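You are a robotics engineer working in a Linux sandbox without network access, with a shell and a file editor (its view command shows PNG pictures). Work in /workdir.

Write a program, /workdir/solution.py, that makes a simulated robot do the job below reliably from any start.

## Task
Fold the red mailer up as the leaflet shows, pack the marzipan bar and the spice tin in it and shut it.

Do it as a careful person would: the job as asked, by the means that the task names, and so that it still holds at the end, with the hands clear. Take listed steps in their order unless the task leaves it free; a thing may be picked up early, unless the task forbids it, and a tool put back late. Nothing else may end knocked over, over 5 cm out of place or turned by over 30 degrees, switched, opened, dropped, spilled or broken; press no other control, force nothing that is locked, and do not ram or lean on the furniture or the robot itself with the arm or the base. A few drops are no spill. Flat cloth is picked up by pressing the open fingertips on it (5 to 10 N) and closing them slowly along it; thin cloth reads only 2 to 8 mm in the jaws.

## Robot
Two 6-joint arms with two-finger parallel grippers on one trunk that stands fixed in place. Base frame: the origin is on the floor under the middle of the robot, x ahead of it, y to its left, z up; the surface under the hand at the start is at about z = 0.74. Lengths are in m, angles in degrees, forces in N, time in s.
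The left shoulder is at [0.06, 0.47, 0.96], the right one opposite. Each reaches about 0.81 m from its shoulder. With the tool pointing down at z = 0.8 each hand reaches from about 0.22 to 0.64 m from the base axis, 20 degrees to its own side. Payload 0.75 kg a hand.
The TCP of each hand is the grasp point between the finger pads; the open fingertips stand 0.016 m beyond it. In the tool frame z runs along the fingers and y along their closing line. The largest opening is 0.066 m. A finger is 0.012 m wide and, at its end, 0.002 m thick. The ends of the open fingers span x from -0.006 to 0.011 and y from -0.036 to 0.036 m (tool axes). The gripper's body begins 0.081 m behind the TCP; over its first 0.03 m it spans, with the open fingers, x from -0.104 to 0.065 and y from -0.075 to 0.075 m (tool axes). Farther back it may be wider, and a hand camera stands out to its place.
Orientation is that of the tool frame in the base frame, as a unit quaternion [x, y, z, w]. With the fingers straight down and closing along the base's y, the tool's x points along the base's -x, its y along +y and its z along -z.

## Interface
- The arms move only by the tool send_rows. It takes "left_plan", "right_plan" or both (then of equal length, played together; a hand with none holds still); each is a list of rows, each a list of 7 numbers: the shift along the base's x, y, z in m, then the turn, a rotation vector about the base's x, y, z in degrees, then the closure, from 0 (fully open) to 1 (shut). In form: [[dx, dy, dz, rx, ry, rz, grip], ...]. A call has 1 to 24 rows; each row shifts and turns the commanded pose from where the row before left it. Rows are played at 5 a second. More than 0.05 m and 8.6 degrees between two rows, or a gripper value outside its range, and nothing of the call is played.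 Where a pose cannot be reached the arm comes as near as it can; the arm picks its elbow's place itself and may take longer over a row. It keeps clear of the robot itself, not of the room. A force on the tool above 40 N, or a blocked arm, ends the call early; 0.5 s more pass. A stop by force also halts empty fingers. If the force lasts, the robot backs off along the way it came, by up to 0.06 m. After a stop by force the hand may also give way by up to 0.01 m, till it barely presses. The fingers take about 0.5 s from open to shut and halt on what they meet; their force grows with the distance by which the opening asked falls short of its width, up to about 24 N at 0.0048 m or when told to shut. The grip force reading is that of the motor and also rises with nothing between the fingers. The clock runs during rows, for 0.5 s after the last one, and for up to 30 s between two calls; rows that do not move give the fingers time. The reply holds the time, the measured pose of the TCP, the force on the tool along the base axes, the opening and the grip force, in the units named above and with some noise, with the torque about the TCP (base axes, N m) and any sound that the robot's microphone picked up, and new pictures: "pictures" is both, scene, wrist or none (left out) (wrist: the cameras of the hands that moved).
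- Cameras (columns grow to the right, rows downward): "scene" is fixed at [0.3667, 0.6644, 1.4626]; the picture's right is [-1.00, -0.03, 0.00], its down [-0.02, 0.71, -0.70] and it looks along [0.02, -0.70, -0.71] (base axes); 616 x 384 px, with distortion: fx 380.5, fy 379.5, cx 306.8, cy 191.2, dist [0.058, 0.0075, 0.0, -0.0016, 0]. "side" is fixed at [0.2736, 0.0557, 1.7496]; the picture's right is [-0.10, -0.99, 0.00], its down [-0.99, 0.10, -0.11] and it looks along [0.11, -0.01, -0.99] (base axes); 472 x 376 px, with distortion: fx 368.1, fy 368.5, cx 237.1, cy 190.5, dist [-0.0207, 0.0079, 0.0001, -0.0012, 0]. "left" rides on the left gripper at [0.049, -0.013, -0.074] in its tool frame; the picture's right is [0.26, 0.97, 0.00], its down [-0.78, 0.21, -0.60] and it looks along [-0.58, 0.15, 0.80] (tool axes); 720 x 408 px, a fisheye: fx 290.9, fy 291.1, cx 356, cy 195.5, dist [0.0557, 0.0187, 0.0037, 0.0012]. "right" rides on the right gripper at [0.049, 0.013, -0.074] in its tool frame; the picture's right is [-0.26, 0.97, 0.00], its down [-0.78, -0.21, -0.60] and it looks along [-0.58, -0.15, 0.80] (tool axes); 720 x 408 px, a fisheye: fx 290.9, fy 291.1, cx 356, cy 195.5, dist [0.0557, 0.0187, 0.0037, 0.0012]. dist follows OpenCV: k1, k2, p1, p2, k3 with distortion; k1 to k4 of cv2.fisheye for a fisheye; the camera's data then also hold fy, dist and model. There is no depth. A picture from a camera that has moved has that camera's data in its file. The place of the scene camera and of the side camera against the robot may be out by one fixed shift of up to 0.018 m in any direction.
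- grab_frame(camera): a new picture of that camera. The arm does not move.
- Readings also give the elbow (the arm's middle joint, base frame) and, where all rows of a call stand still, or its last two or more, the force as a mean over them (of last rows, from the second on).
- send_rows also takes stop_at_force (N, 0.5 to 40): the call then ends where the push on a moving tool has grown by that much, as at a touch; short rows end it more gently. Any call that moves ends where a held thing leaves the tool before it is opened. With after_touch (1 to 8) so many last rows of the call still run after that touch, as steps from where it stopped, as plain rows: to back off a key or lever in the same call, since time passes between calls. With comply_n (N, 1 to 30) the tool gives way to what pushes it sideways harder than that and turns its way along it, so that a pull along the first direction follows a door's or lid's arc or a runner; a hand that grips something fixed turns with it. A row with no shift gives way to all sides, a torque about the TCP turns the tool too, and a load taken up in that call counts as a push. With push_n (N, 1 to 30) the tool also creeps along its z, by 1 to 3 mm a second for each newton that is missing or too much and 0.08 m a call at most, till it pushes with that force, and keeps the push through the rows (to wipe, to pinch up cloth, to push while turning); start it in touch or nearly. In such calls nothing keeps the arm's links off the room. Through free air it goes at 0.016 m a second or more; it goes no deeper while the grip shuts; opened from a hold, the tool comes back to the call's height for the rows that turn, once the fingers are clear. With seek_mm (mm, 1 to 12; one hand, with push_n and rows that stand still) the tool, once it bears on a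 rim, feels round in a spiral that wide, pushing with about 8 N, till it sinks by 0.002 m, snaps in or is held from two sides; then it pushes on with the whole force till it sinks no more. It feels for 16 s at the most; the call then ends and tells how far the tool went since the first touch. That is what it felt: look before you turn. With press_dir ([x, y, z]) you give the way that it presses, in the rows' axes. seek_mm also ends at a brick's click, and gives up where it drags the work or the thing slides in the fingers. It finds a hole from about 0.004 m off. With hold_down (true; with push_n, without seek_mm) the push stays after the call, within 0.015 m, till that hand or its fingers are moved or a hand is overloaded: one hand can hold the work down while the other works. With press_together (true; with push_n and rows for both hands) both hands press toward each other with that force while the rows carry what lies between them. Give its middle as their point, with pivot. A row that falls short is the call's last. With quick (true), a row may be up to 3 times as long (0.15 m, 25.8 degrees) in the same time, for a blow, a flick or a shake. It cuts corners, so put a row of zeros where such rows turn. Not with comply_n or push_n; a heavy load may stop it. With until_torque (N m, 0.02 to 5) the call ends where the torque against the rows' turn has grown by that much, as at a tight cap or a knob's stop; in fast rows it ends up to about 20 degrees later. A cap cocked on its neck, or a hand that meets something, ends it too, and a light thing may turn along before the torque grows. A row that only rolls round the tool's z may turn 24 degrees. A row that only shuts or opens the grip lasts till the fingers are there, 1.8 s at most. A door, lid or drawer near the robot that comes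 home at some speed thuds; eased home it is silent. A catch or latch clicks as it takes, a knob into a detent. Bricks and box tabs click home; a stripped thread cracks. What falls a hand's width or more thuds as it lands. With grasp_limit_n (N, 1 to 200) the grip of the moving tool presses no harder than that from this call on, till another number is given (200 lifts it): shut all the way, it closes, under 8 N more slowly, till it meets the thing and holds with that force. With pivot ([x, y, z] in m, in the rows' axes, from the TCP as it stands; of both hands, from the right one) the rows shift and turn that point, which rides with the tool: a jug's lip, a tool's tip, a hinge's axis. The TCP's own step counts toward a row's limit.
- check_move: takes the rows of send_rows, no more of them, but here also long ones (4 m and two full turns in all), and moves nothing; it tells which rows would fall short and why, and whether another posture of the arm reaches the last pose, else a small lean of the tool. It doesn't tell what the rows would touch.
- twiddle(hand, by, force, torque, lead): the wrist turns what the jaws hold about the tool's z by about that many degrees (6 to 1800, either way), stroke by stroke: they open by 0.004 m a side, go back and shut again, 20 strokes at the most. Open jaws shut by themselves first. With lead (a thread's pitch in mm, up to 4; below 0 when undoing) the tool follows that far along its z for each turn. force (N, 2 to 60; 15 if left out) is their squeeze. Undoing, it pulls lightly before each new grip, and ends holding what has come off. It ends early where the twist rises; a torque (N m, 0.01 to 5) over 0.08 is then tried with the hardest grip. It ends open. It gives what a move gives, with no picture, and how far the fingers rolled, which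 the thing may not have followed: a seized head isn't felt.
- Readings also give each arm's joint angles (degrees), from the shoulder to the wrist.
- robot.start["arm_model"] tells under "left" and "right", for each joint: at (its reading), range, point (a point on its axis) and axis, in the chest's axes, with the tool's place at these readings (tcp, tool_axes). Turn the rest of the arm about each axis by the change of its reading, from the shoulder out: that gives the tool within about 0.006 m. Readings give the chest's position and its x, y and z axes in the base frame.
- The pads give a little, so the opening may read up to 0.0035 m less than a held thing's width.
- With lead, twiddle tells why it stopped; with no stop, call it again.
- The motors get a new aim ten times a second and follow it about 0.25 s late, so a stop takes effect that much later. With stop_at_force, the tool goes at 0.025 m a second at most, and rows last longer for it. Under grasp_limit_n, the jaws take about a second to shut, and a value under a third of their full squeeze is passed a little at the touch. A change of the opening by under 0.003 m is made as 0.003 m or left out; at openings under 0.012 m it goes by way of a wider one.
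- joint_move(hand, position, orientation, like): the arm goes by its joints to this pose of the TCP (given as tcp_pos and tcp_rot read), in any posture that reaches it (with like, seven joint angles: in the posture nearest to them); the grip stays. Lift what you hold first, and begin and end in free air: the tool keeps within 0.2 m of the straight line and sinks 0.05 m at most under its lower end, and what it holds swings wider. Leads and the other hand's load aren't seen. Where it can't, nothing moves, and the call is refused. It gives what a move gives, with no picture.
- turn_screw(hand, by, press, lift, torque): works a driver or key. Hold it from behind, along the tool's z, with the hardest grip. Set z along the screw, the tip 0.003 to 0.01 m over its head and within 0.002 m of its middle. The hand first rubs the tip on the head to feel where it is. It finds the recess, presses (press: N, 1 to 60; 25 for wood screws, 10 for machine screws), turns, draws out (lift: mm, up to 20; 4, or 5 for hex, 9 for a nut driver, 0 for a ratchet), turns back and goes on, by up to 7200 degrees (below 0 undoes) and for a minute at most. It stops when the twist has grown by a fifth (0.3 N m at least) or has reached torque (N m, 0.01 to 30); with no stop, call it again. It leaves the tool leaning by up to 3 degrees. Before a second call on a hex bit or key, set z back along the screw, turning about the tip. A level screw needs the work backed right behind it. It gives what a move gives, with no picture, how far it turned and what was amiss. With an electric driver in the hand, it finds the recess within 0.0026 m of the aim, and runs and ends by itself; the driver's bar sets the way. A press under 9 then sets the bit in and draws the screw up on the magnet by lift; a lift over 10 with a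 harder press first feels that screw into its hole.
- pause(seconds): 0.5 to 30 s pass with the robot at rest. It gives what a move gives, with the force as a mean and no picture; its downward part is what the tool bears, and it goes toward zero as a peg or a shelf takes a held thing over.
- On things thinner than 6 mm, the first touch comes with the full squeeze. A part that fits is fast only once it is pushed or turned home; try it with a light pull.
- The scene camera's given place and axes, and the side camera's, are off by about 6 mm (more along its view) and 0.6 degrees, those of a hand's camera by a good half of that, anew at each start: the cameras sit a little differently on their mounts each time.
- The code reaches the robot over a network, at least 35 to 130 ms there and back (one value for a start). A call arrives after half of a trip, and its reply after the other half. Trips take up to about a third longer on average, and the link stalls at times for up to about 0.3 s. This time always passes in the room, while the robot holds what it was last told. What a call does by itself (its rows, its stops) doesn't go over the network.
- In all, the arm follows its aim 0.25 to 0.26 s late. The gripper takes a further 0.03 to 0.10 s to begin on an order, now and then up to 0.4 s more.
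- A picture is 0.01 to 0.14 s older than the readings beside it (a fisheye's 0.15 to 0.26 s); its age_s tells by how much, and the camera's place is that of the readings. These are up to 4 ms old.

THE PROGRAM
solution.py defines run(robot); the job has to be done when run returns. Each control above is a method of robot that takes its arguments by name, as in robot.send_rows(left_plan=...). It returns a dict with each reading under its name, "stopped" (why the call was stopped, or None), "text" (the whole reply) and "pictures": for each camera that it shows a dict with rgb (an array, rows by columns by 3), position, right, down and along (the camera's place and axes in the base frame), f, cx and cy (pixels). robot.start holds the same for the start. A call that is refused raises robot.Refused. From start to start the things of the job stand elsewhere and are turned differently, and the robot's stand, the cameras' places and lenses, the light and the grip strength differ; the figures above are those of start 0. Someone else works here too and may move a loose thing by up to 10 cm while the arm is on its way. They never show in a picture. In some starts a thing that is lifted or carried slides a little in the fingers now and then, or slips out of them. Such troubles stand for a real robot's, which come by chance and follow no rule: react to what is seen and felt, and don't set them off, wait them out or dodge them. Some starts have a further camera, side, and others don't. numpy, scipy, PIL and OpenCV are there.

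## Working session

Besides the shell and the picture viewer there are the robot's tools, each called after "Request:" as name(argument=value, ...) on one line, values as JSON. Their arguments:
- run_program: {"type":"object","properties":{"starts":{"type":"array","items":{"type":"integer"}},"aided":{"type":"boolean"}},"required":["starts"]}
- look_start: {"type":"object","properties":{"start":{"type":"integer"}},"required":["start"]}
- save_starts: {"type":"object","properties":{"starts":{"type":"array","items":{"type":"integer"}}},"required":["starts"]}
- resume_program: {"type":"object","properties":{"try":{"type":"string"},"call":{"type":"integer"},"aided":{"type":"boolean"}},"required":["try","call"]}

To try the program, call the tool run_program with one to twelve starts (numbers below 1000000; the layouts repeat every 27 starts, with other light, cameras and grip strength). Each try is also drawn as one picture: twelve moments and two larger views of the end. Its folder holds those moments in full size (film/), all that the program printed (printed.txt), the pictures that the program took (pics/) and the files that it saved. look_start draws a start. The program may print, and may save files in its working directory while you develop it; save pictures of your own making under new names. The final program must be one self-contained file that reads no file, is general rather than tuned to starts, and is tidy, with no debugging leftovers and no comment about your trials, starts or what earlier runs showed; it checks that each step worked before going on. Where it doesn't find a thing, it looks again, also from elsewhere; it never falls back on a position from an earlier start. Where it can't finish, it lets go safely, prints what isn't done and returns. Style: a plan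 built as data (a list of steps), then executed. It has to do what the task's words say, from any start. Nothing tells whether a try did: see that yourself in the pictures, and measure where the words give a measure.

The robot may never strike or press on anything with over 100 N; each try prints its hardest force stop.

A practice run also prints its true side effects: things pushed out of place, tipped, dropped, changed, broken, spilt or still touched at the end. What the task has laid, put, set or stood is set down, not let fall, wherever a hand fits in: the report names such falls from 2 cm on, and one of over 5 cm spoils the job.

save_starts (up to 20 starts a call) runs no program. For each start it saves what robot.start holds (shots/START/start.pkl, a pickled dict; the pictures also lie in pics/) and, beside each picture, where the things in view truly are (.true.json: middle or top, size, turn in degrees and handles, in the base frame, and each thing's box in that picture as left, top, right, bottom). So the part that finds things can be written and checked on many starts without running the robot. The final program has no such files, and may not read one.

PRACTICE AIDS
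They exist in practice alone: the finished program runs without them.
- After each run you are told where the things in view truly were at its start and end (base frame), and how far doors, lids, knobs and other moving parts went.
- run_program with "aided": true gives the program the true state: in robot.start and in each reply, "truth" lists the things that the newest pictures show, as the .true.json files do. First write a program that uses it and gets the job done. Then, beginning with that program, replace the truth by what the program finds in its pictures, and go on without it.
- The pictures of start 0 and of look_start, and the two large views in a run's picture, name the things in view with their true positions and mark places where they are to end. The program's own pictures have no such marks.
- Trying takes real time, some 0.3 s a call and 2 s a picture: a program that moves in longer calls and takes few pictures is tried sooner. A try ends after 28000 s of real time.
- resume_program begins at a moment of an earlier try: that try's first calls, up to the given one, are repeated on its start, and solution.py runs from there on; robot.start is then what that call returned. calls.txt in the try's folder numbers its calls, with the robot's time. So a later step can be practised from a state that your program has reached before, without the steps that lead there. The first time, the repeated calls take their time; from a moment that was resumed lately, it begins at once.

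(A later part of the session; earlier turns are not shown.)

```bash
cd /workdir && cat src/f_work.py
```

```text
# ---------------------------------------------------------------- working on the mailer
# Poses and forces are written for the left hand and the left side, in the mailer's axes.

LOWER = np.array([4.0, FULL_OPENING / 2, 16])  # the tip of the open hand's lower finger


def stance(point, azimuth, dip, roll=-90, below=0):
    """The tool's pose by its fingers' heading; at roll 0 its camera is underneath, at -90 to its right.

    The point lies so far from the fingertips' middle toward the lower finger."""
    along = heading(azimuth, dip)
    camera_side = apply(spin(along * roll), heading(azimuth, dip + 90))
    return tool_at(point, along, camera_side, TIP - Y * below * np.sign(roll))


def resting(x, y, azimuth, dip, roll, height=CARD):
    """The pose of the shut fingers standing on a level face."""
    pose = stance([x, y, height], azimuth, dip, roll)
    return shift(Z * (height - apply(pose, FINGER_END[1:3])[:, 2].min())) @ pose


def on(panel, point, angles):
    """Where a point of the flat blank gets to at these crease angles."""
    return apply(fold_up(angles)[panel], point)


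def moved(aim, by=(0, 0, 0), force=(0, 0, 0)):
    return Aim(shift(by) @ aim.pose, aim.opening, force)


def above(aim, by=70):
    """The aim drawn back along its fingers."""
    return moved(aim, 12 * Z - by * aim.pose[:3, 2])


def beside(rig, hand, aim, by):
    """The aim shifted in the mailer's axes; y is toward the hand's own side."""
    return moved(aim, rig.aim(hand, np.eye(4), force=by).force)


def approach(rig, aims):
    """Swings the hands to their aims, and makes sure that the mailer is still where it was."""
    rig.swing(aims)
    views = [rig.look(hand) for hand in aims]
    borne, gainsaid = rig.estimate.agreement(views, 12, carried_by('lid'))
    if gainsaid > max(25, borne):
        raise Trouble('the mailer is not where it was')
    return views


def press_down(rig, spots, force):
    rig.follow({hand: [moved(spot, 10 * Z), moved(spot, 4 * Z)]
                + [moved(spot, force=-force * share * Z) for share in (0, 0.3, 0.55, 0.8, 1)]
                for hand, spot in spots.items()}, pace=8)
    if any(abs(rig.miss(hand)[2]) > 9 for hand in spots):
        raise Trouble('a finger has not come down on the spot to be held')


def hold(rig, hand, spot, force):
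    press_down(rig, {hand: spot}, force)
    rig.holder = hand


def lift_off(rig, hands, rise):
    rig.holder = None
    rig.follow({hand: [moved(rig.aimed(hand)), moved(rig.aimed(hand), rise * Z)] for hand in hands}, pace=10)


def shift_hold(rig, spot, force, rise, pace=15):
    hand = rig.holder
    lift_off(rig, [hand], rise)
    rig.follow({hand: [moved(spot, rise * Z)]}, pace=pace)
    hold(rig, hand, spot, force)


def release(rig, rise=10, by=90):
    """The holder lets go, and draws back along its fingers."""
    hand = rig.holder
    spot = rig.aimed(hand)
    lift_off(rig, [hand], rise)
    rig.follow({hand: [above(spot, by)]}, pace=15)


def overfold(rig, hand, aim, force):
    """Keeps a wall pressed past its place till its crease has taken a set."""
    for share in (0.6, 1):
        rig.follow({hand: [moved(aim, force=share * rig.estimate.box[:3, :3] @ force)] * 2})
    rig.call('pause', seconds=12)


def withdraw(rig):
    """Takes both hands out of the work, the holder last."""
    for hand in sorted(HANDS, key=lambda hand: hand == rig.holder):
        if hand == rig.holder:
            rig.holder = None
        for _ in range(3):
            with suppress(Trouble):
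                rig.retrace(hand)
                break
    rig.holder = None


def handle(estimate, hand):
    """Where a hand presses on the mailer to slide it."""
    angles, turn = estimate.angles, estimate.place[2] * (1 if hand == 'left' else -1)
    if angles['back'] < 20:
        return resting(*((175, 70) if turn > 0 else (20, 130)), -90 - turn, 55, -90)
    if angles[hand + ' outer'] > 70:
        return resting(0, 95, -90, 47, -90, RIM)
    if angles[hand + ' top'] > 10:
        return resting(-12, 36, -80, 83, 100)
    return resting(-28, 130, -90, 55, -110) if angles['front'] < 40 else resting(0, 132, -90, 55, 120)


def drag(rig, place):
    """Slides the mailer to this x, y and yaw under the fingertips of both hands."""
    start = rig.estimate.place
    spots = {hand: rig.aim(hand, handle(rig.estimate, hand)) for hand in HANDS}
    approach(rig, {hand: moved(spot, 40 * Z) for hand, spot in spots.items()})
    press_down(rig, spots, 8)

    def slid(spot, share):
        tip = apply(spot.pose, TIP)
        motion = standing(*start + (place - start) * share**np.array([0.7, 0.7, 1])) @ inverse(standing(*start))
        return moved(spot, apply(motion, tip) - tip, -8 * Z)

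    ways = {hand: [slid(spot, share) for share in (0.25, 0.5, 0.75, 1, 1, 1, 1)] for hand, spot in spots.items()}
    rig.load = {hand: 4 * unit((ways[hand][0].pose - spots[hand].pose)[:3, 3]) for hand in HANDS}
    rig.drive(ways, 8, pace=6)
    rig.estimate.put(place, 8, 3)
    lift_off(rig, HANDS, 40)


OVERHEAD = stance([-5, 165, 190], -84, 30, 180)
PROFILE = stance([5, 280, 110], -75, 22, 90)
HIGH = stance([0, 200, 330], -85, 15, 180)
ASIDE = stance([-60, 170, 190], -65, 35, 180)


def look_from(rig, *lookouts):
    """Pictures from both hands; they keep their distance from the deck and the easel wherever the mailer is."""
    frame, views = standing(*np.clip(rig.estimate.place, [335, -70, -16], [480, 70, 16])), []
    for lookout in lookouts:
        rig.swing({hand: aim_in(frame, hand, lookout, FULL_OPENING) for hand in HANDS})
        views += [rig.look(hand) for hand in HANDS]
    return views


def explain(views, creases, guesses):
    """The first estimate that fits the pictures: near each guess, then farther off with every bent crease sought."""
    bent = [crease for crease in CREASES if (crease in guesses[0].handled or crease in creases)
            and not crease.endswith(('top', 'inner'))]
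    searches = [(guess, creases, [guess.place]) for guess in guesses]
    for guess, sought, starts in searches + [(guess, bent, places_around(guess.place)) for guess in guesses]:
        found = fitted(guess, views, sought, starts)
        if fits(found, views):
            return found
    return None


def survey(rig, creases, guesses, doubtful=lambda angles: False):
    """Finds where the mailer stands and how these creases stand; a doubtful finding is checked from other sides."""
    views = []
    for round_, lookouts in enumerate(((OVERHEAD, PROFILE), (HIGH, ASIDE), (OVERHEAD, PROFILE))):
        views = views[-4:] + look_from(rig, *lookouts)
        found = explain(views, creases, guesses)
        if found:
            rig.estimate = found
            if round_ or not doubtful(found.angles):
                return
    raise Trouble('the mailer cannot be made out')


def glance(rig, creases):
    """Corrects the mailer's place from where the hands are, if their pictures are clear about it."""
    views = [rig.look(hand) for hand in HANDS]
    found = fitted(rig.estimate, views, creases, [rig.estimate.place])
    if fits(found, views) and np.linalg.norm(found.place - rig.estimate.place) < 35:
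        rig.estimate = found


def bring(rig, place):
    """Drags the mailer till it stands near this x, y and yaw."""
    for attempt in range(5):
        off = rig.estimate.place - place
        if abs(off[0]) < 11 and abs(off[1]) < 14 and abs(off[2]) < 4.5:
            return
        before = deepcopy(rig.estimate)
        drag(rig, place)
        survey(rig, ['back'] if 'back' in before.handled else [], [rig.estimate, before])
    raise Trouble('the mailer does not slide to its place')


CALIBRATION = [tool_at(point, heading(azimuth, dip), camera_side) for point, azimuth, dip, camera_side in (
    ((270, 130, 900), -60, 80, (-1, 0, 0)), ((300, 170, 830), -90, 35, (-1, 0, 0)),
    ((350, 150, 830), -150, 70, (-0.3, 1, 0)), ((350, 130, 830), -10, 70, (-1, -0.5, 0)))]


def calibrate(rig):
    """Finds the flat blank, and from its outline how far the arms and their cameras are off their readings."""
    rig.estimate.put([330, 0, 0], 15, 5)
    estimate, views = deepcopy(rig.estimate), []
    for pose in CALIBRATION:
        rig.swing({hand: aim_in(np.eye(4), hand, pose, FULL_OPENING) for hand in HANDS})
        views += [rig.look(hand) for hand in HANDS]
    for hand, mount in estimate.mounts.items():
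        moves = [find_mount(view, mount) for view in views if view.hand == hand]
        estimate.mounts[hand] = shift(np.median(moves, 0)) @ mount
    views = [View(view.hand, view.picture, view.q, view.opening, estimate.mounts[view.hand]) for view in views]
    estimate = calibrated(estimate, views)
    if not all(fits(estimate, [view for view in views if view.hand == hand]) for hand in HANDS):
        raise Trouble('the pictures do not agree on where the blank lies')
    rig.estimate = estimate
```

```bash
cd /workdir && cat src/g_fold.py src/i_plan.py
```

```text
# ---------------------------------------------------------------- folding

def open_wing(rig, holder_spot):
    """Lifts the flat left wing by a fingertip's friction on its edge till it stays open; gives the table's height."""
    hinge, width = shift([186, 87, 0]), 52.2

    def at(y, z, force=(0, 0, 0)):
        return rig.aim('left', hinge @ stance([0, y, z], -90, 76, below=33), FULL_OPENING, force)

    def arc(angle, radius, push):
        return at(radius * cos(angle), table + radius * sin(angle), -push * heading(90, -angle))

    def tip():
        return apply(inverse(rig.estimate.box @ hinge) @ rig.tool('left'), LOWER)

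    views = approach(rig, {'left': at(width + 8, 50), 'right': above(rig.aim('right', holder_spot))})
    rig.estimate.update(views, (8, 5, 4, 3))
    hold(rig, 'right', rig.aim('right', holder_spot), 12)
    for gap in (3.5, 6.5, 5):
        rig.follow({'left': [at(width + gap + 0.5, 6)]}, pace=10)
        rig.settle(['left'])
        rig.follow({'left': [at(width + gap, 0.5), at(width + gap, 0.5, -3 * Z)]}, pace=3)
        table = tip()[2]
        rig.follow({'left': [at(width, table, (0, -6.5, -1.5))] * 2}, pace=1)
        radius = tip()[1]
        rig.follow({'left': [arc(angle, radius, 6.5) for angle in np.linspace(0, 48, 8)]})
        out, up = tip()[1:] - [0, table]
        angle = np.arctan2(up, out) / RAD
        rig.follow({'left': [arc(angle * 0.7, radius, 3), arc(angle * 0.6, radius + 10, 0)]})
        if np.hypot(out, up) > width - 7:
            return table
        rig.follow({'left': [at(width + 12, 25)]}, pace=10)
    raise Trouble("the finger slips off the wing's edge")


def behind_back(rig, wall, reach, y, turn, rise):
    """The open left hand with its lower finger behind the back wall or the lid, so far from the floor."""
    up, out = heading(0, -wall), heading(0, 90 - wall)
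    away = cos(rise) * (cos(turn) * Y + sin(turn) * out) + sin(rise) * up
    return rig.aim('left', tool_at(on('back', [56.5 + reach, y, 0], {'back': wall}), -away, -up, LOWER), FULL_OPENING)


def raise_back(rig):
    """Gets a finger under the left wing, and with it swings the lid and the back wall up."""
    def low(y, z):
        return rig.aim('left', stance([186, y, table + z], -90, 35, below=33), FULL_OPENING)

    angles, table, spot = rig.estimate.angles, 0.5, resting(-32, 44, -71, 46, -105)
    if angles['back'] < 10 and angles['left wing'] < 18:
        table = open_wing(rig, resting(175, 45, -60, 55, -65))
        rig.follow({'left': [low(149, 12)]})
        shift_hold(rig, rig.aim('right', spot), 17, 25)
    else:
        approach(rig, {'left': low(170, 40), 'right': above(rig.aim('right', spot))})
        hold(rig, 'right', rig.aim('right', spot), 17)
    rig.follow({'left': [low(149, 8), low(143, 4)]})
    rig.settle(['left'])
    rig.drive({'left': [low(128, 3.5)]}, 4, pace=3)
    way = [behind_back(rig, *key) for key in (
        (3, 125, 112, -35, 0), (8, 110, 84, -32, 0), (20, 88, 80, -25, 5), (45, 80, 80, -10, 12), (70, 78, 80, 3, 18),
        (90, 72, 80, 14, 20), (109, 68, 80, 31, 22))]
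    rig.drive({'left': way}, 10, pace=7)
    rig.drive({'left': way[-2:-4:-1]}, 10, pace=10)
    rig.follow({'left': [behind_back(rig, *key) for key in (
        (44, 80, 80, -8, 12), (44, 80, 160, -8, 12), (60, 120, 200, -10, 30))]}, pace=10)
    lift_off(rig, ['right'], 40)


def fold_back(rig):
    """Folds the back wall far over the floor, so that it springs back to about upright."""
    entry = min(44, rig.estimate.angles['back'] - 6)
    spot = rig.aim('right', resting(-38, -10, -5, 46, 66))
    approach(rig, {'right': moved(spot, 40 * Z), 'left': behind_back(rig, 50, 100, 200, -5, 20)})
    hold(rig, 'right', spot, 17)
    rig.follow({'left': [behind_back(rig, entry, 74, 160, -6, 14), behind_back(rig, entry, 70, 80, -6, 14)]}, pace=10)
    way = [behind_back(rig, *key) for key in (
        (54, 68, 80, -6, 14), (70, 64, 80, 3, 18), (90, 62, 80, 18, 22), (105, 61, 80, 32, 22), (124, 58, 78, 48, 22),
        (135, 56, 76, 60, 20), (143, 55, 76, 66, 15))]
    rig.drive({'left': way[:5]}, 16, pace=7)
    rig.drive({'left': way[3::-1]}, 16, pace=12)
    shift_hold(rig, rig.aim('right', resting(-106, -20, -20, 44, 60)), 14, 12)
    rig.drive({'left': way[1:]}, 8, pace=8)
    overfold(rig, 'left', way[-1], [-4, 0, -9])
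    rig.follow({'left': way[4:1:-1]}, pace=12)
    rig.follow({'left': [behind_back(rig, 64, 64, 80, 0, 18), behind_back(rig, 64, 90, 170, 0, 18)]}, pace=10)
    lift_off(rig, ['right'], 40)


def get_under(rig, hand, low, edge, depth, tilt):
    """The other hand tips the mailer back by its lid while a finger goes under a panel that lies flat.

    low(reach, height) is that finger's aim; the panel ends at the reach of its edge."""
    helper, angles = other(hand), rig.estimate.angles
    give = max(0, angles['back'] - 71) if angles['right outer'] < 60 else 0

    def at_lid(turn, off=0):
        point = on('lid', [195, 25, CARD + off], angles)
        return rig.aim(helper, stance(apply(spin(Y * turn, 57 * X), point), -30, 52, -20))

    turn = tilt + give
    approach(rig, {helper: at_lid(0, 45), hand: low(edge + 20, 35)})
    rig.follow({helper: [at_lid(0, 8), at_lid(0), at_lid(turn / 2), at_lid(turn)],
                hand: [low(edge + 12, 10), low(edge + 8, 4.5)]}, pace=7)
    rig.settle([hand])
    rig.follow({hand: [low(edge - depth * (1 + rig.failures / 4), 3.5)]}, pace=4)
    rig.follow({helper: [at_lid(turn / 2), at_lid(0), at_lid(0, 45)]}, pace=8)
    rig.estimate.expect('back', angles['back'] - give, 3)


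def fold_front(rig):
    """Folds the front wall far over the floor with a finger behind it, so that it springs back to about upright."""
    def low(reach, z):
        return rig.aim('right', stance([-56.5 - reach, -18, z], -5, 54, 90, 33), FULL_OPENING)

    def at(wall, reach, dip=52):
        point = on('front', [-56.5 - reach, -18, 0], {'front': wall})
        return rig.aim('right', stance(point, -5, dip, 90, 22), 44)

    wall, spot = rig.estimate.angles['front'], rig.aim('left', resting(28, 77, -85, 42.5, 120))
    if wall < 25:
        get_under(rig, 'right', low, 60, 22, 11)
        rig.swing({'left': above(spot, 90)})
        hold(rig, 'left', spot, 16)
        glance(rig, ['back', 'front'])
    else:
        approach(rig, {'left': above(spot, 90), 'right': above(at(wall - 20, 75), 50)})
        hold(rig, 'left', spot, 16)
        rig.follow({'right': [at(wall - 20, 75), at(wall - 20, 50)]})
    way = [at(*key) for key in ((20, 47), (45, 48), (70, 51), (95, 52), (120, 52, 54), (140, 52, 56), (144, 52, 58))
           if key[0] > wall]
    rig.drive({'right': way}, 8, pace=7)
    overfold(rig, 'right', way[-1], [5, 0, -10])
    rig.follow({'right': [at(140, 52, 56), at(120, 52, 54), at(95, 52)]}, pace=12)
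    rig.follow({'right': [at(64, 52), moved(at(64, 52), [-20, 0, 50])]}, pace=10)
    release(rig, by=70)


def fold_ear(rig, hand, wall):
    """Folds an ear far in with the shut fingers, so that it springs back to about square."""
    ear, way, angles = f'left {wall} ear', 1 if wall == 'back' else -1, rig.estimate.angles

    def at(angle, turn, lean=0, dip=42, out=38, up=22, off=1.5):
        point = on(ear, [way * (56.5 + up), 95 + out, -off], {wall: angles[wall] + lean, ear: angle})
        return rig.aim(hand, stance(point, -90 + way * turn, dip, 90))

    angle = min(0, angles[f'{hand} {wall} ear'])
    start = at(angle, angle - 6, out=36, off=32) if wall == 'back' else at(angle, max(angle, -12), out=36, off=24)
    rig.swing({hand: above(start, 60)})
    rig.follow({hand: [start]}, pace=12)
    keys = ((25, -2 - 2 * way, 4), (55, 0, 4), (90, 4, 0), (120, 8, -3), (140, 11, -6), (156, 15, -9), (156, 15, -9))
    rig.drive({hand: [at(*key) for key in keys]}, 8, pace=7)
    rig.call('pause', seconds=6)
    free = at(76, 0, dip=44, up=24)
    rig.follow({hand: [at(*keys[3]), free, beside(rig, hand, free, [0, 30, 40])]}, pace=10)
    rig.estimate.expect(f'{hand} {wall} ear', 96, 5)


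def fold_ears(rig, hand):
    spot = rig.aim(other(hand), resting(14, 30, -48, 71, -143))
    approach(rig, {other(hand): above(spot, 90), hand: rig.aim(hand, stance([0, 190, 90], -90, 45, 90))})
    hold(rig, other(hand), spot, 13)
    for wall in ('back', 'front'):
        if rig.estimate.angles[f'{hand} {wall} ear'] < 85:
            fold_ear(rig, hand, wall)
    release(rig)


def under_side(rig, hand, outer, knee, reach, x, dip=43):
    """The shut fingers under a side's inner wall, so far from its crease."""
    return rig.aim(hand, stance(on('left inner', [x, 168 + reach, -1.5], rolled('left', outer, knee)), -90, dip))


def lift_side(rig, hand):
    """Gets a finger under a flat side and bends it up, so that it stays raised."""
    def low(y, z):
        return rig.aim(hand, stance([-25, y, z], -90, 43))

    get_under(rig, hand, low, 228, 8, 17)
    spot = rig.aim(other(hand), resting(-9, -82, -78, 60, 187))
    rig.swing({other(hand): above(spot, 90)})
    hold(rig, other(hand), spot, 14)
    rig.drive({hand: [under_side(rig, hand, *key) for key in (
        (3, 10, 48, -25), (12, 25, 45, -25), (24, 45, 42, -15), (48, 55, 42, -10))]}, 8, pace=7)
    free = under_side(rig, hand, 12, 16, 46, -15)
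    rig.follow({hand: [under_side(rig, hand, 28, 30, 44, -12), free, beside(rig, hand, free, [0, 35, 5]),
                       beside(rig, hand, free, [0, 55, 60])]}, pace=10)
    release(rig, 5, 100)


def bend_knee(rig, hand):
    """Bends a side between its outer and its inner wall, while the other hand keeps the outer wall down."""
    angles, spot = rig.estimate.angles, rig.aim(other(hand), resting(-9, -110, -78, 60, 187))
    slope = sum(angles[f'{hand} {part}'] for part in ('outer', 'top', 'inner'))
    start = under_side(rig, hand, 8, min(slope - 22, 22), 48, -15)
    approach(rig, {other(hand): above(spot, 100), hand: beside(rig, hand, start, [0, 50, 40])})
    rig.follow({hand: [beside(rig, hand, start, [0, 30, 0]), start]}, pace=8)
    rig.follow({other(hand): [above(spot, 15)]}, pace=10)
    rig.settle([other(hand)])
    hold(rig, other(hand), spot, 15)
    way = [under_side(rig, hand, *key) for key in (
        (12, 45, 45, -15), (16, 62, 45, -10), (19, 80, 45, -5), (19, 100, 45, 0, 45), (17, 120, 45, 0, 48))]
    rig.drive({hand: way + way[-1:]}, 8, pace=6)
    rig.call('pause', seconds=4)
    free = under_side(rig, hand, 8, 40, 45, 0, 45)
    rig.follow({hand: [way[3], way[2], free, beside(rig, hand, free, [0, 10, 25])]}, pace=10)
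    release(rig, 5, 100)


MIDDLE = resting(9, 30, -42, 65, -135)


def stand_walls(rig):
    """Pushes the back and the front wall upright, so that the ears' top edges lie level for the side to roll over."""
    def at_wing(wall):
        point = on('left wing', [190, 112, -1.5], {'back': wall, 'left wing': angles['right wing']})
        return rig.aim('right', stance(point, -105, 25))

    def at_front(wall):
        return rig.aim('right', stance(on('front', [-108, 55, -1.5], {'front': wall}), -50, 70, -46))

    angles, spot = rig.estimate.angles, rig.aim('left', MIDDLE)
    approach(rig, {'left': above(spot, 90), 'right': rig.aim('right', stance([0, 230, 130], -90, 45))})
    hold(rig, 'left', spot, 14)
    rig.swing({'right': above(at_wing(60), 50)})
    rig.follow({'right': [*map(at_wing, (60, 75, 85, 91, 80)), above(at_wing(75))]}, pace=8)
    rig.estimate.expect('back', 88, 3)
    rig.swing({'right': rig.aim('right', stance([-40, 170, 130], -60, 55, -70))})
    rig.swing({'right': above(at_front(52), 50)})
    rig.follow({'right': [*map(at_front, (52, 75, 85, 95, 75)), above(at_front(70), 60)]})
    release(rig)


def roll_side(rig, hand):
    """Rolls a side up and over the ears between the two fingers of one hand, and locks it."""
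    def straddle(outer, knee, up, reach, off=0):
        angles = rolled('left', outer, knee)
        low, high = on('left outer', [-8, 98.3 + up, -off], angles), on('left inner', [-8, 168 + reach, -0.5], angles)
        low[2] = max(low[2], 3)
        across, middle = unit(low - high), (low + high) / 2
        dip = np.arctan2(across[1], -across[2]) / RAD
        pose = spin(-across * np.interp(dip, (42, 72), (0, 23)), middle) @ stance(middle, -90, dip)
        return rig.aim(hand, pose, min(FULL_OPENING, np.linalg.norm(low - high)))

    spot, start = rig.aim(other(hand), MIDDLE), beside(rig, hand, straddle(26, 110, 60, 43, 16), [0, 72, 0])
    approach(rig, {other(hand): above(spot, 90), hand: above(start)})
    hold(rig, other(hand), spot, 14)
    rig.follow({hand: [start]}, pace=10)
    rig.settle([hand])
    for key in ((26, 110, 60, 43, 16), (38, 106, 54, 42, 2), (60, 88, 55, 43), (80, 72, 55, 44), (89, 68, 55, 44),
                (90, 95, 50, 45), (90, 120, 35, 45), (90, 145, 24, 45), (90, 165, 19, 45)):
        rig.drive({hand: [straddle(*key)]}, 8, pace=6)
    lift_off(rig, [other(hand)], 10)
    rig.follow({other(hand): [beside(rig, other(hand), above(spot, 90), 30 * Y)]}, pace=15)
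    lock_side(rig, hand, straddle(90, 180, 18, 45))


def lock_side(rig, hand, pinch):
    """Pinches a rolled side together and pushes it down till its tabs click into the floor."""
    def at(opening, lean=0, inward=0, push=0):
        turn = spin(rig.estimate.box[:3, 0] * lean * (1 if hand == 'left' else -1), apply(pinch.pose, TIP))
        return moved(beside(rig, hand, Aim(turn @ pinch.pose, opening), [0, -inward, -3]), force=-push * Z)

    clicks = rig.clicks
    for _ in range(3):
        rig.follow({hand: [at(22, 8, 5)] * 2}, pace=3)
        rig.follow({hand: [at(0, 8)] * 3}, grasp_limit_n=200)
        rig.follow({hand: [at(0)] * 2}, pace=3)
        if rig.width[hand] > 12:
            continue
        rig.follow({hand: [at(7)] * 2})
        for push in (6, 11, 16):
            if rig.clicks == clicks:
                rig.follow({hand: [at(7, push=push)] * 3})
        rig.follow({hand: [at(7)] * 2})
        if rig.clicks > clicks:
            break
    rig.grip(hand, 30)
    rig.follow({hand: [above(at(30), 110)]}, pace=12)
    rig.trail = {hand: [] for hand in HANDS}
    if rig.clicks == clicks:
        raise Trouble("the side's tabs have not clicked home")


def fold_wing(rig, hand):
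    """Folds a wing of the lid far in with the shut fingers, so that it springs back to about square."""
    def at(wing, lid, azimuth, off=1.5):
        point = on('left wing', [183.7, 127, -off], {'back': back, 'lid': lid, 'left wing': wing})
        return rig.aim(hand, stance(point, azimuth, 14, 90))

    back, spot = rig.estimate.angles['back'], rig.aim(other(hand), resting(-30, -98, -80, 43, 66, RIM - 0.5))
    start = at(0, -3, -108, 22)
    approach(rig, {other(hand): moved(spot, 60 * Z), hand: moved(above(start), 30 * Z)})
    hold(rig, other(hand), spot, 13)
    rig.follow({hand: [above(start, 50), start]}, pace=12)
    way = [at(*key) for key in ((5, 2, -108), (25, 10, -104), (55, 10, -98), (90, 3, -90), (120, -4, -80),
                                (140, -7, -74), (156, -7, -70), (156, -7, -70))]
    for aim in way:
        rig.drive({hand: [aim]}, 7, pace=7)
    rig.call('pause', seconds=6)
    rig.follow({hand: [way[4], way[3], at(72, 0, -90), above(at(72, 0, -90), 60)]}, pace=10)
    lift_off(rig, [other(hand)], 50)


WALL_TOP = resting(-25, 95, -90, 47, -90, RIM)


def fold_tuck(rig):
    """Pinches the tuck flap and bends it square, so that it springs back to about half of that."""
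    def at(tuck, opening, out=0, lid=0):
        flap = fold_up({'back': angles['back'], 'lid': lid, 'tuck': tuck})['tuck']
        return rig.aim('right', flap @ tool_at([256, 57, CARD / 2], -heading(21, 0), -X) @ shift(-out * Z), opening)

    angles, spot = rig.estimate.angles, rig.aim('left', WALL_TOP)
    approach(rig, {'left': moved(spot, 50 * Z), 'right': at(angles['tuck'], 60, 55, angles['lid'])})
    hold(rig, 'left', spot, 12)
    rig.follow({'right': [at(angles['tuck'], 60, 0, angles['lid'])]}, pace=10)
    rig.settle(['right'])
    rig.grip('right', 0, grasp_limit_n=200)
    rig.follow({'right': [at(tuck, 0) for tuck in (15, 30, 45, 60, 75, 92) if tuck > angles['tuck']]}, pace=5)
    rig.call('pause', seconds=3)
    rig.follow({'right': [at(70, 0), at(48, 0)]})
    rig.grip('right', 50)
    rig.follow({'right': [at(48, 50, 70)]}, pace=10)
    lift_off(rig, ['left'], 50)


def shut_lid(rig):
    """With one finger on the lid and one on the tuck flap, leads the flap in behind the front wall and presses home."""
    def at(lid, tuck, turn=0, opening=None, off=0):
        state = {'back': angles['back'], 'lid': lid, 'tuck': tuck}
        top, front = on('lid', [202.7, 22, 0], state), on('tuck', [264, 22, 0], state)
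        across, lean = apply(spin(Y * turn), unit(top - front)), np.interp(lid, (0, 55), (62, 56))
        into = np.cross(across, Y) * -np.sign(across[0])
        opening = opening or np.linalg.norm(top - front)
        pose = tool_at(top - across * opening / 2 - into * (off + 5 * sin(lean)), into * cos(lean) - Y * sin(lean),
                       -Y * cos(lean) - into * sin(lean))
        return rig.aim('right', pose, min(FULL_OPENING, opening))

    angles, spot = rig.estimate.angles, rig.aim('left', WALL_TOP)
    lid, tuck = angles['lid'], angles['tuck']
    approach(rig, {'left': moved(spot, 50 * Z), 'right': above(at(lid, tuck, 0, FULL_OPENING, 8), 75)})
    hold(rig, 'left', spot, 12)
    rig.follow({'right': [at(lid, tuck, 0, FULL_OPENING, 6)]}, pace=10)
    rig.settle(['right'])
    bent = 116 + 3 * rig.failures
    for key in zip(np.linspace(lid, min(lid + 18, 57), 6)[1:], np.linspace(tuck, bent, 6)[1:]):
        rig.drive({'right': [at(*key)]}, 4, pace=4)
    rig.drive({'right': [at(angle, bent) for angle in (30, 40, 50, 58, 64) if angle > key[0]]}, 3, pace=5)
    rig.drive({'right': [at(69, 113, 6), at(73, 108, 28), at(74, 106, 32, FULL_OPENING)]}, 3, pace=4)
    rig.drive({'right': [at(80, 98, 34, FULL_OPENING), at(90, 90, 36, FULL_OPENING)]}, 8, pace=4)
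    shut = rig.aimed('right')
    rig.follow({'right': [moved(shut, force=-8 * Z)] * 2})
    rig.call('pause', seconds=8)
    rig.follow({'right': [shut, moved(shut, 60 * Z)]}, pace=8)
    lift_off(rig, ['left'], 60)


# ---------------------------------------------------------------- the plan

class Step:
    """What is done, where the mailer has to stand for it, and how its creases are to stand afterwards.

    folds gives a crease's least, likely and greatest angle; stirs names creases that may move along."""

    def __init__(self, name, action, *arguments, place=None, folds=None, stirs=()):
        self.name, self.action, self.arguments, self.place = name, action, arguments, place
        self.folds = folds or {}
        self.creases = [crease for crease in (*self.folds, *stirs) if not crease.endswith(('top', 'inner'))]

    def amiss(self, angles):
        return [f'the {crease} stands at {angles[crease]:.0f} degrees'
                for crease, (least, _, most) in self.folds.items() if not least <= angles[crease] <= most]


NEAR, FAR, MIDWAY, CENTRAL, LAST = (345, 0, 6), (478, 0, 17), (421, 0, 0), (413, 0, 0), (404, 0, -2)
TRIES = 5


def ears_of(hand):
    return [f'{hand} back ear', f'{hand} front ear']


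def side_steps(hand):
    def folds(*ranges):
        return dict(zip((f'{hand} outer', f'{hand} top', f'{hand} inner'), ranges))

    walls = ['back', 'front', *ears_of(hand)]
    steps = [Step(f'lift the {hand} side', lift_side, hand, place=CENTRAL, stirs=walls,
                  folds=folds((-9, 14, 60), (8, 24, 130), (-20, 4, 60))),
             Step(f'bend the {hand} side at its top', bend_knee, hand, place=CENTRAL, stirs=walls,
                  folds=folds((-9, 10, 60), (30, 63, 130), (-20, 2, 60))),
             Step(f'roll the {hand} side in and lock it', roll_side, hand, place=CENTRAL,
                  folds={**folds((82, 90, 98), (50, 82, 120), (60, 98, 130)),
                         **dict.fromkeys(walls, (60, 89, 120))})]
    if hand == 'right':
        steps.insert(2, Step('stand both walls upright', stand_walls, place=CENTRAL, stirs=['right outer'],
                             folds={'back': (82, 88, 99), 'front': (79, 85, 99)}))
    return steps


PLAN = [
    Step('find the blank', calibrate),
    Step('set the spice tin aside', park, TIN),
    Step('set the marzipan bar aside', park, BAR),
    Step('raise the back wall', raise_back, place=NEAR, stirs=['lid'],
         folds={'back': (43, 51, 100), 'left wing': (-9, 14, 70)}),
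    Step('fold the back wall up', fold_back, place=FAR, stirs=['lid', 'left back ear', 'right back ear'],
         folds={'back': (79, 87, 110)}),
    Step('fold the front wall up', fold_front, place=FAR, stirs=['back', 'left front ear', 'right front ear'],
         folds={'front': (77, 84, 110)}),
    *(Step(f'fold the {hand} ears in', fold_ears, hand, place=MIDWAY, stirs=['back', 'front'],
           folds=dict.fromkeys(ears_of(hand), (80, 97, 130))) for hand in ('right', 'left')),
    *side_steps('right'),
    *side_steps('left'),
    Step('pack the spice tin', pack, TIN, stirs=['back']),
    Step('pack the marzipan bar', pack, BAR, stirs=['back']),
    *(Step(f'fold the {hand} wing in', fold_wing, hand, place=LAST, stirs=['lid'],
           folds={f'{hand} wing': (84, 94, 125)}) for hand in HANDS),
    Step('bend the tuck flap', fold_tuck, place=LAST, stirs=['lid'], folds={'tuck': (35, 49, 100)}),
    Step('shut the lid', shut_lid, place=LAST, folds={'lid': (85, 91, 100), 'tuck': (70, 88, 110)}),
]


def attempt(rig, step):
    """Tries a step once and looks at what has come of it; gives what is still amiss."""
    amiss, before = [], deepcopy(rig.estimate)
    try:
        if step.place:
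            bring(rig, np.array(step.place))
            before = deepcopy(rig.estimate)
        step.action(rig, *step.arguments)
    except Trouble as trouble:
        amiss.append(str(trouble))
        withdraw(rig)
    if step.creases or amiss and step.action is not calibrate:
        after = deepcopy(rig.estimate)
        for crease, (_, likely, _) in step.folds.items():
            after.expect(crease, likely, 5)
        guesses = [before, after] if amiss else [after, before]
        rig.estimate = guesses[0]
        try:
            survey(rig, step.creases, guesses, lambda angles: amiss or step.amiss(angles))
        except Trouble as trouble:
            amiss.append(str(trouble))
            withdraw(rig)
    return amiss or step.amiss(rig.estimate.angles)


def carry_out(rig, plan):
    """Does the steps in their order; gives those that are not done."""
    for index, step in enumerate(plan):
        for rig.failures in range(TRIES):
            amiss = attempt(rig, step)
            if not amiss:
                break
            print(f'{step.name}: {"; ".join(amiss)}')
        else:
            return plan[index:]
    return []


def run(robot):
    rig = Rig(robot)
    left_over = carry_out(rig, PLAN)
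    if left_over:
        print('Not done:', ', '.join(step.name for step in left_over))
    else:
        print('The mailer is folded, packed and shut.')
```

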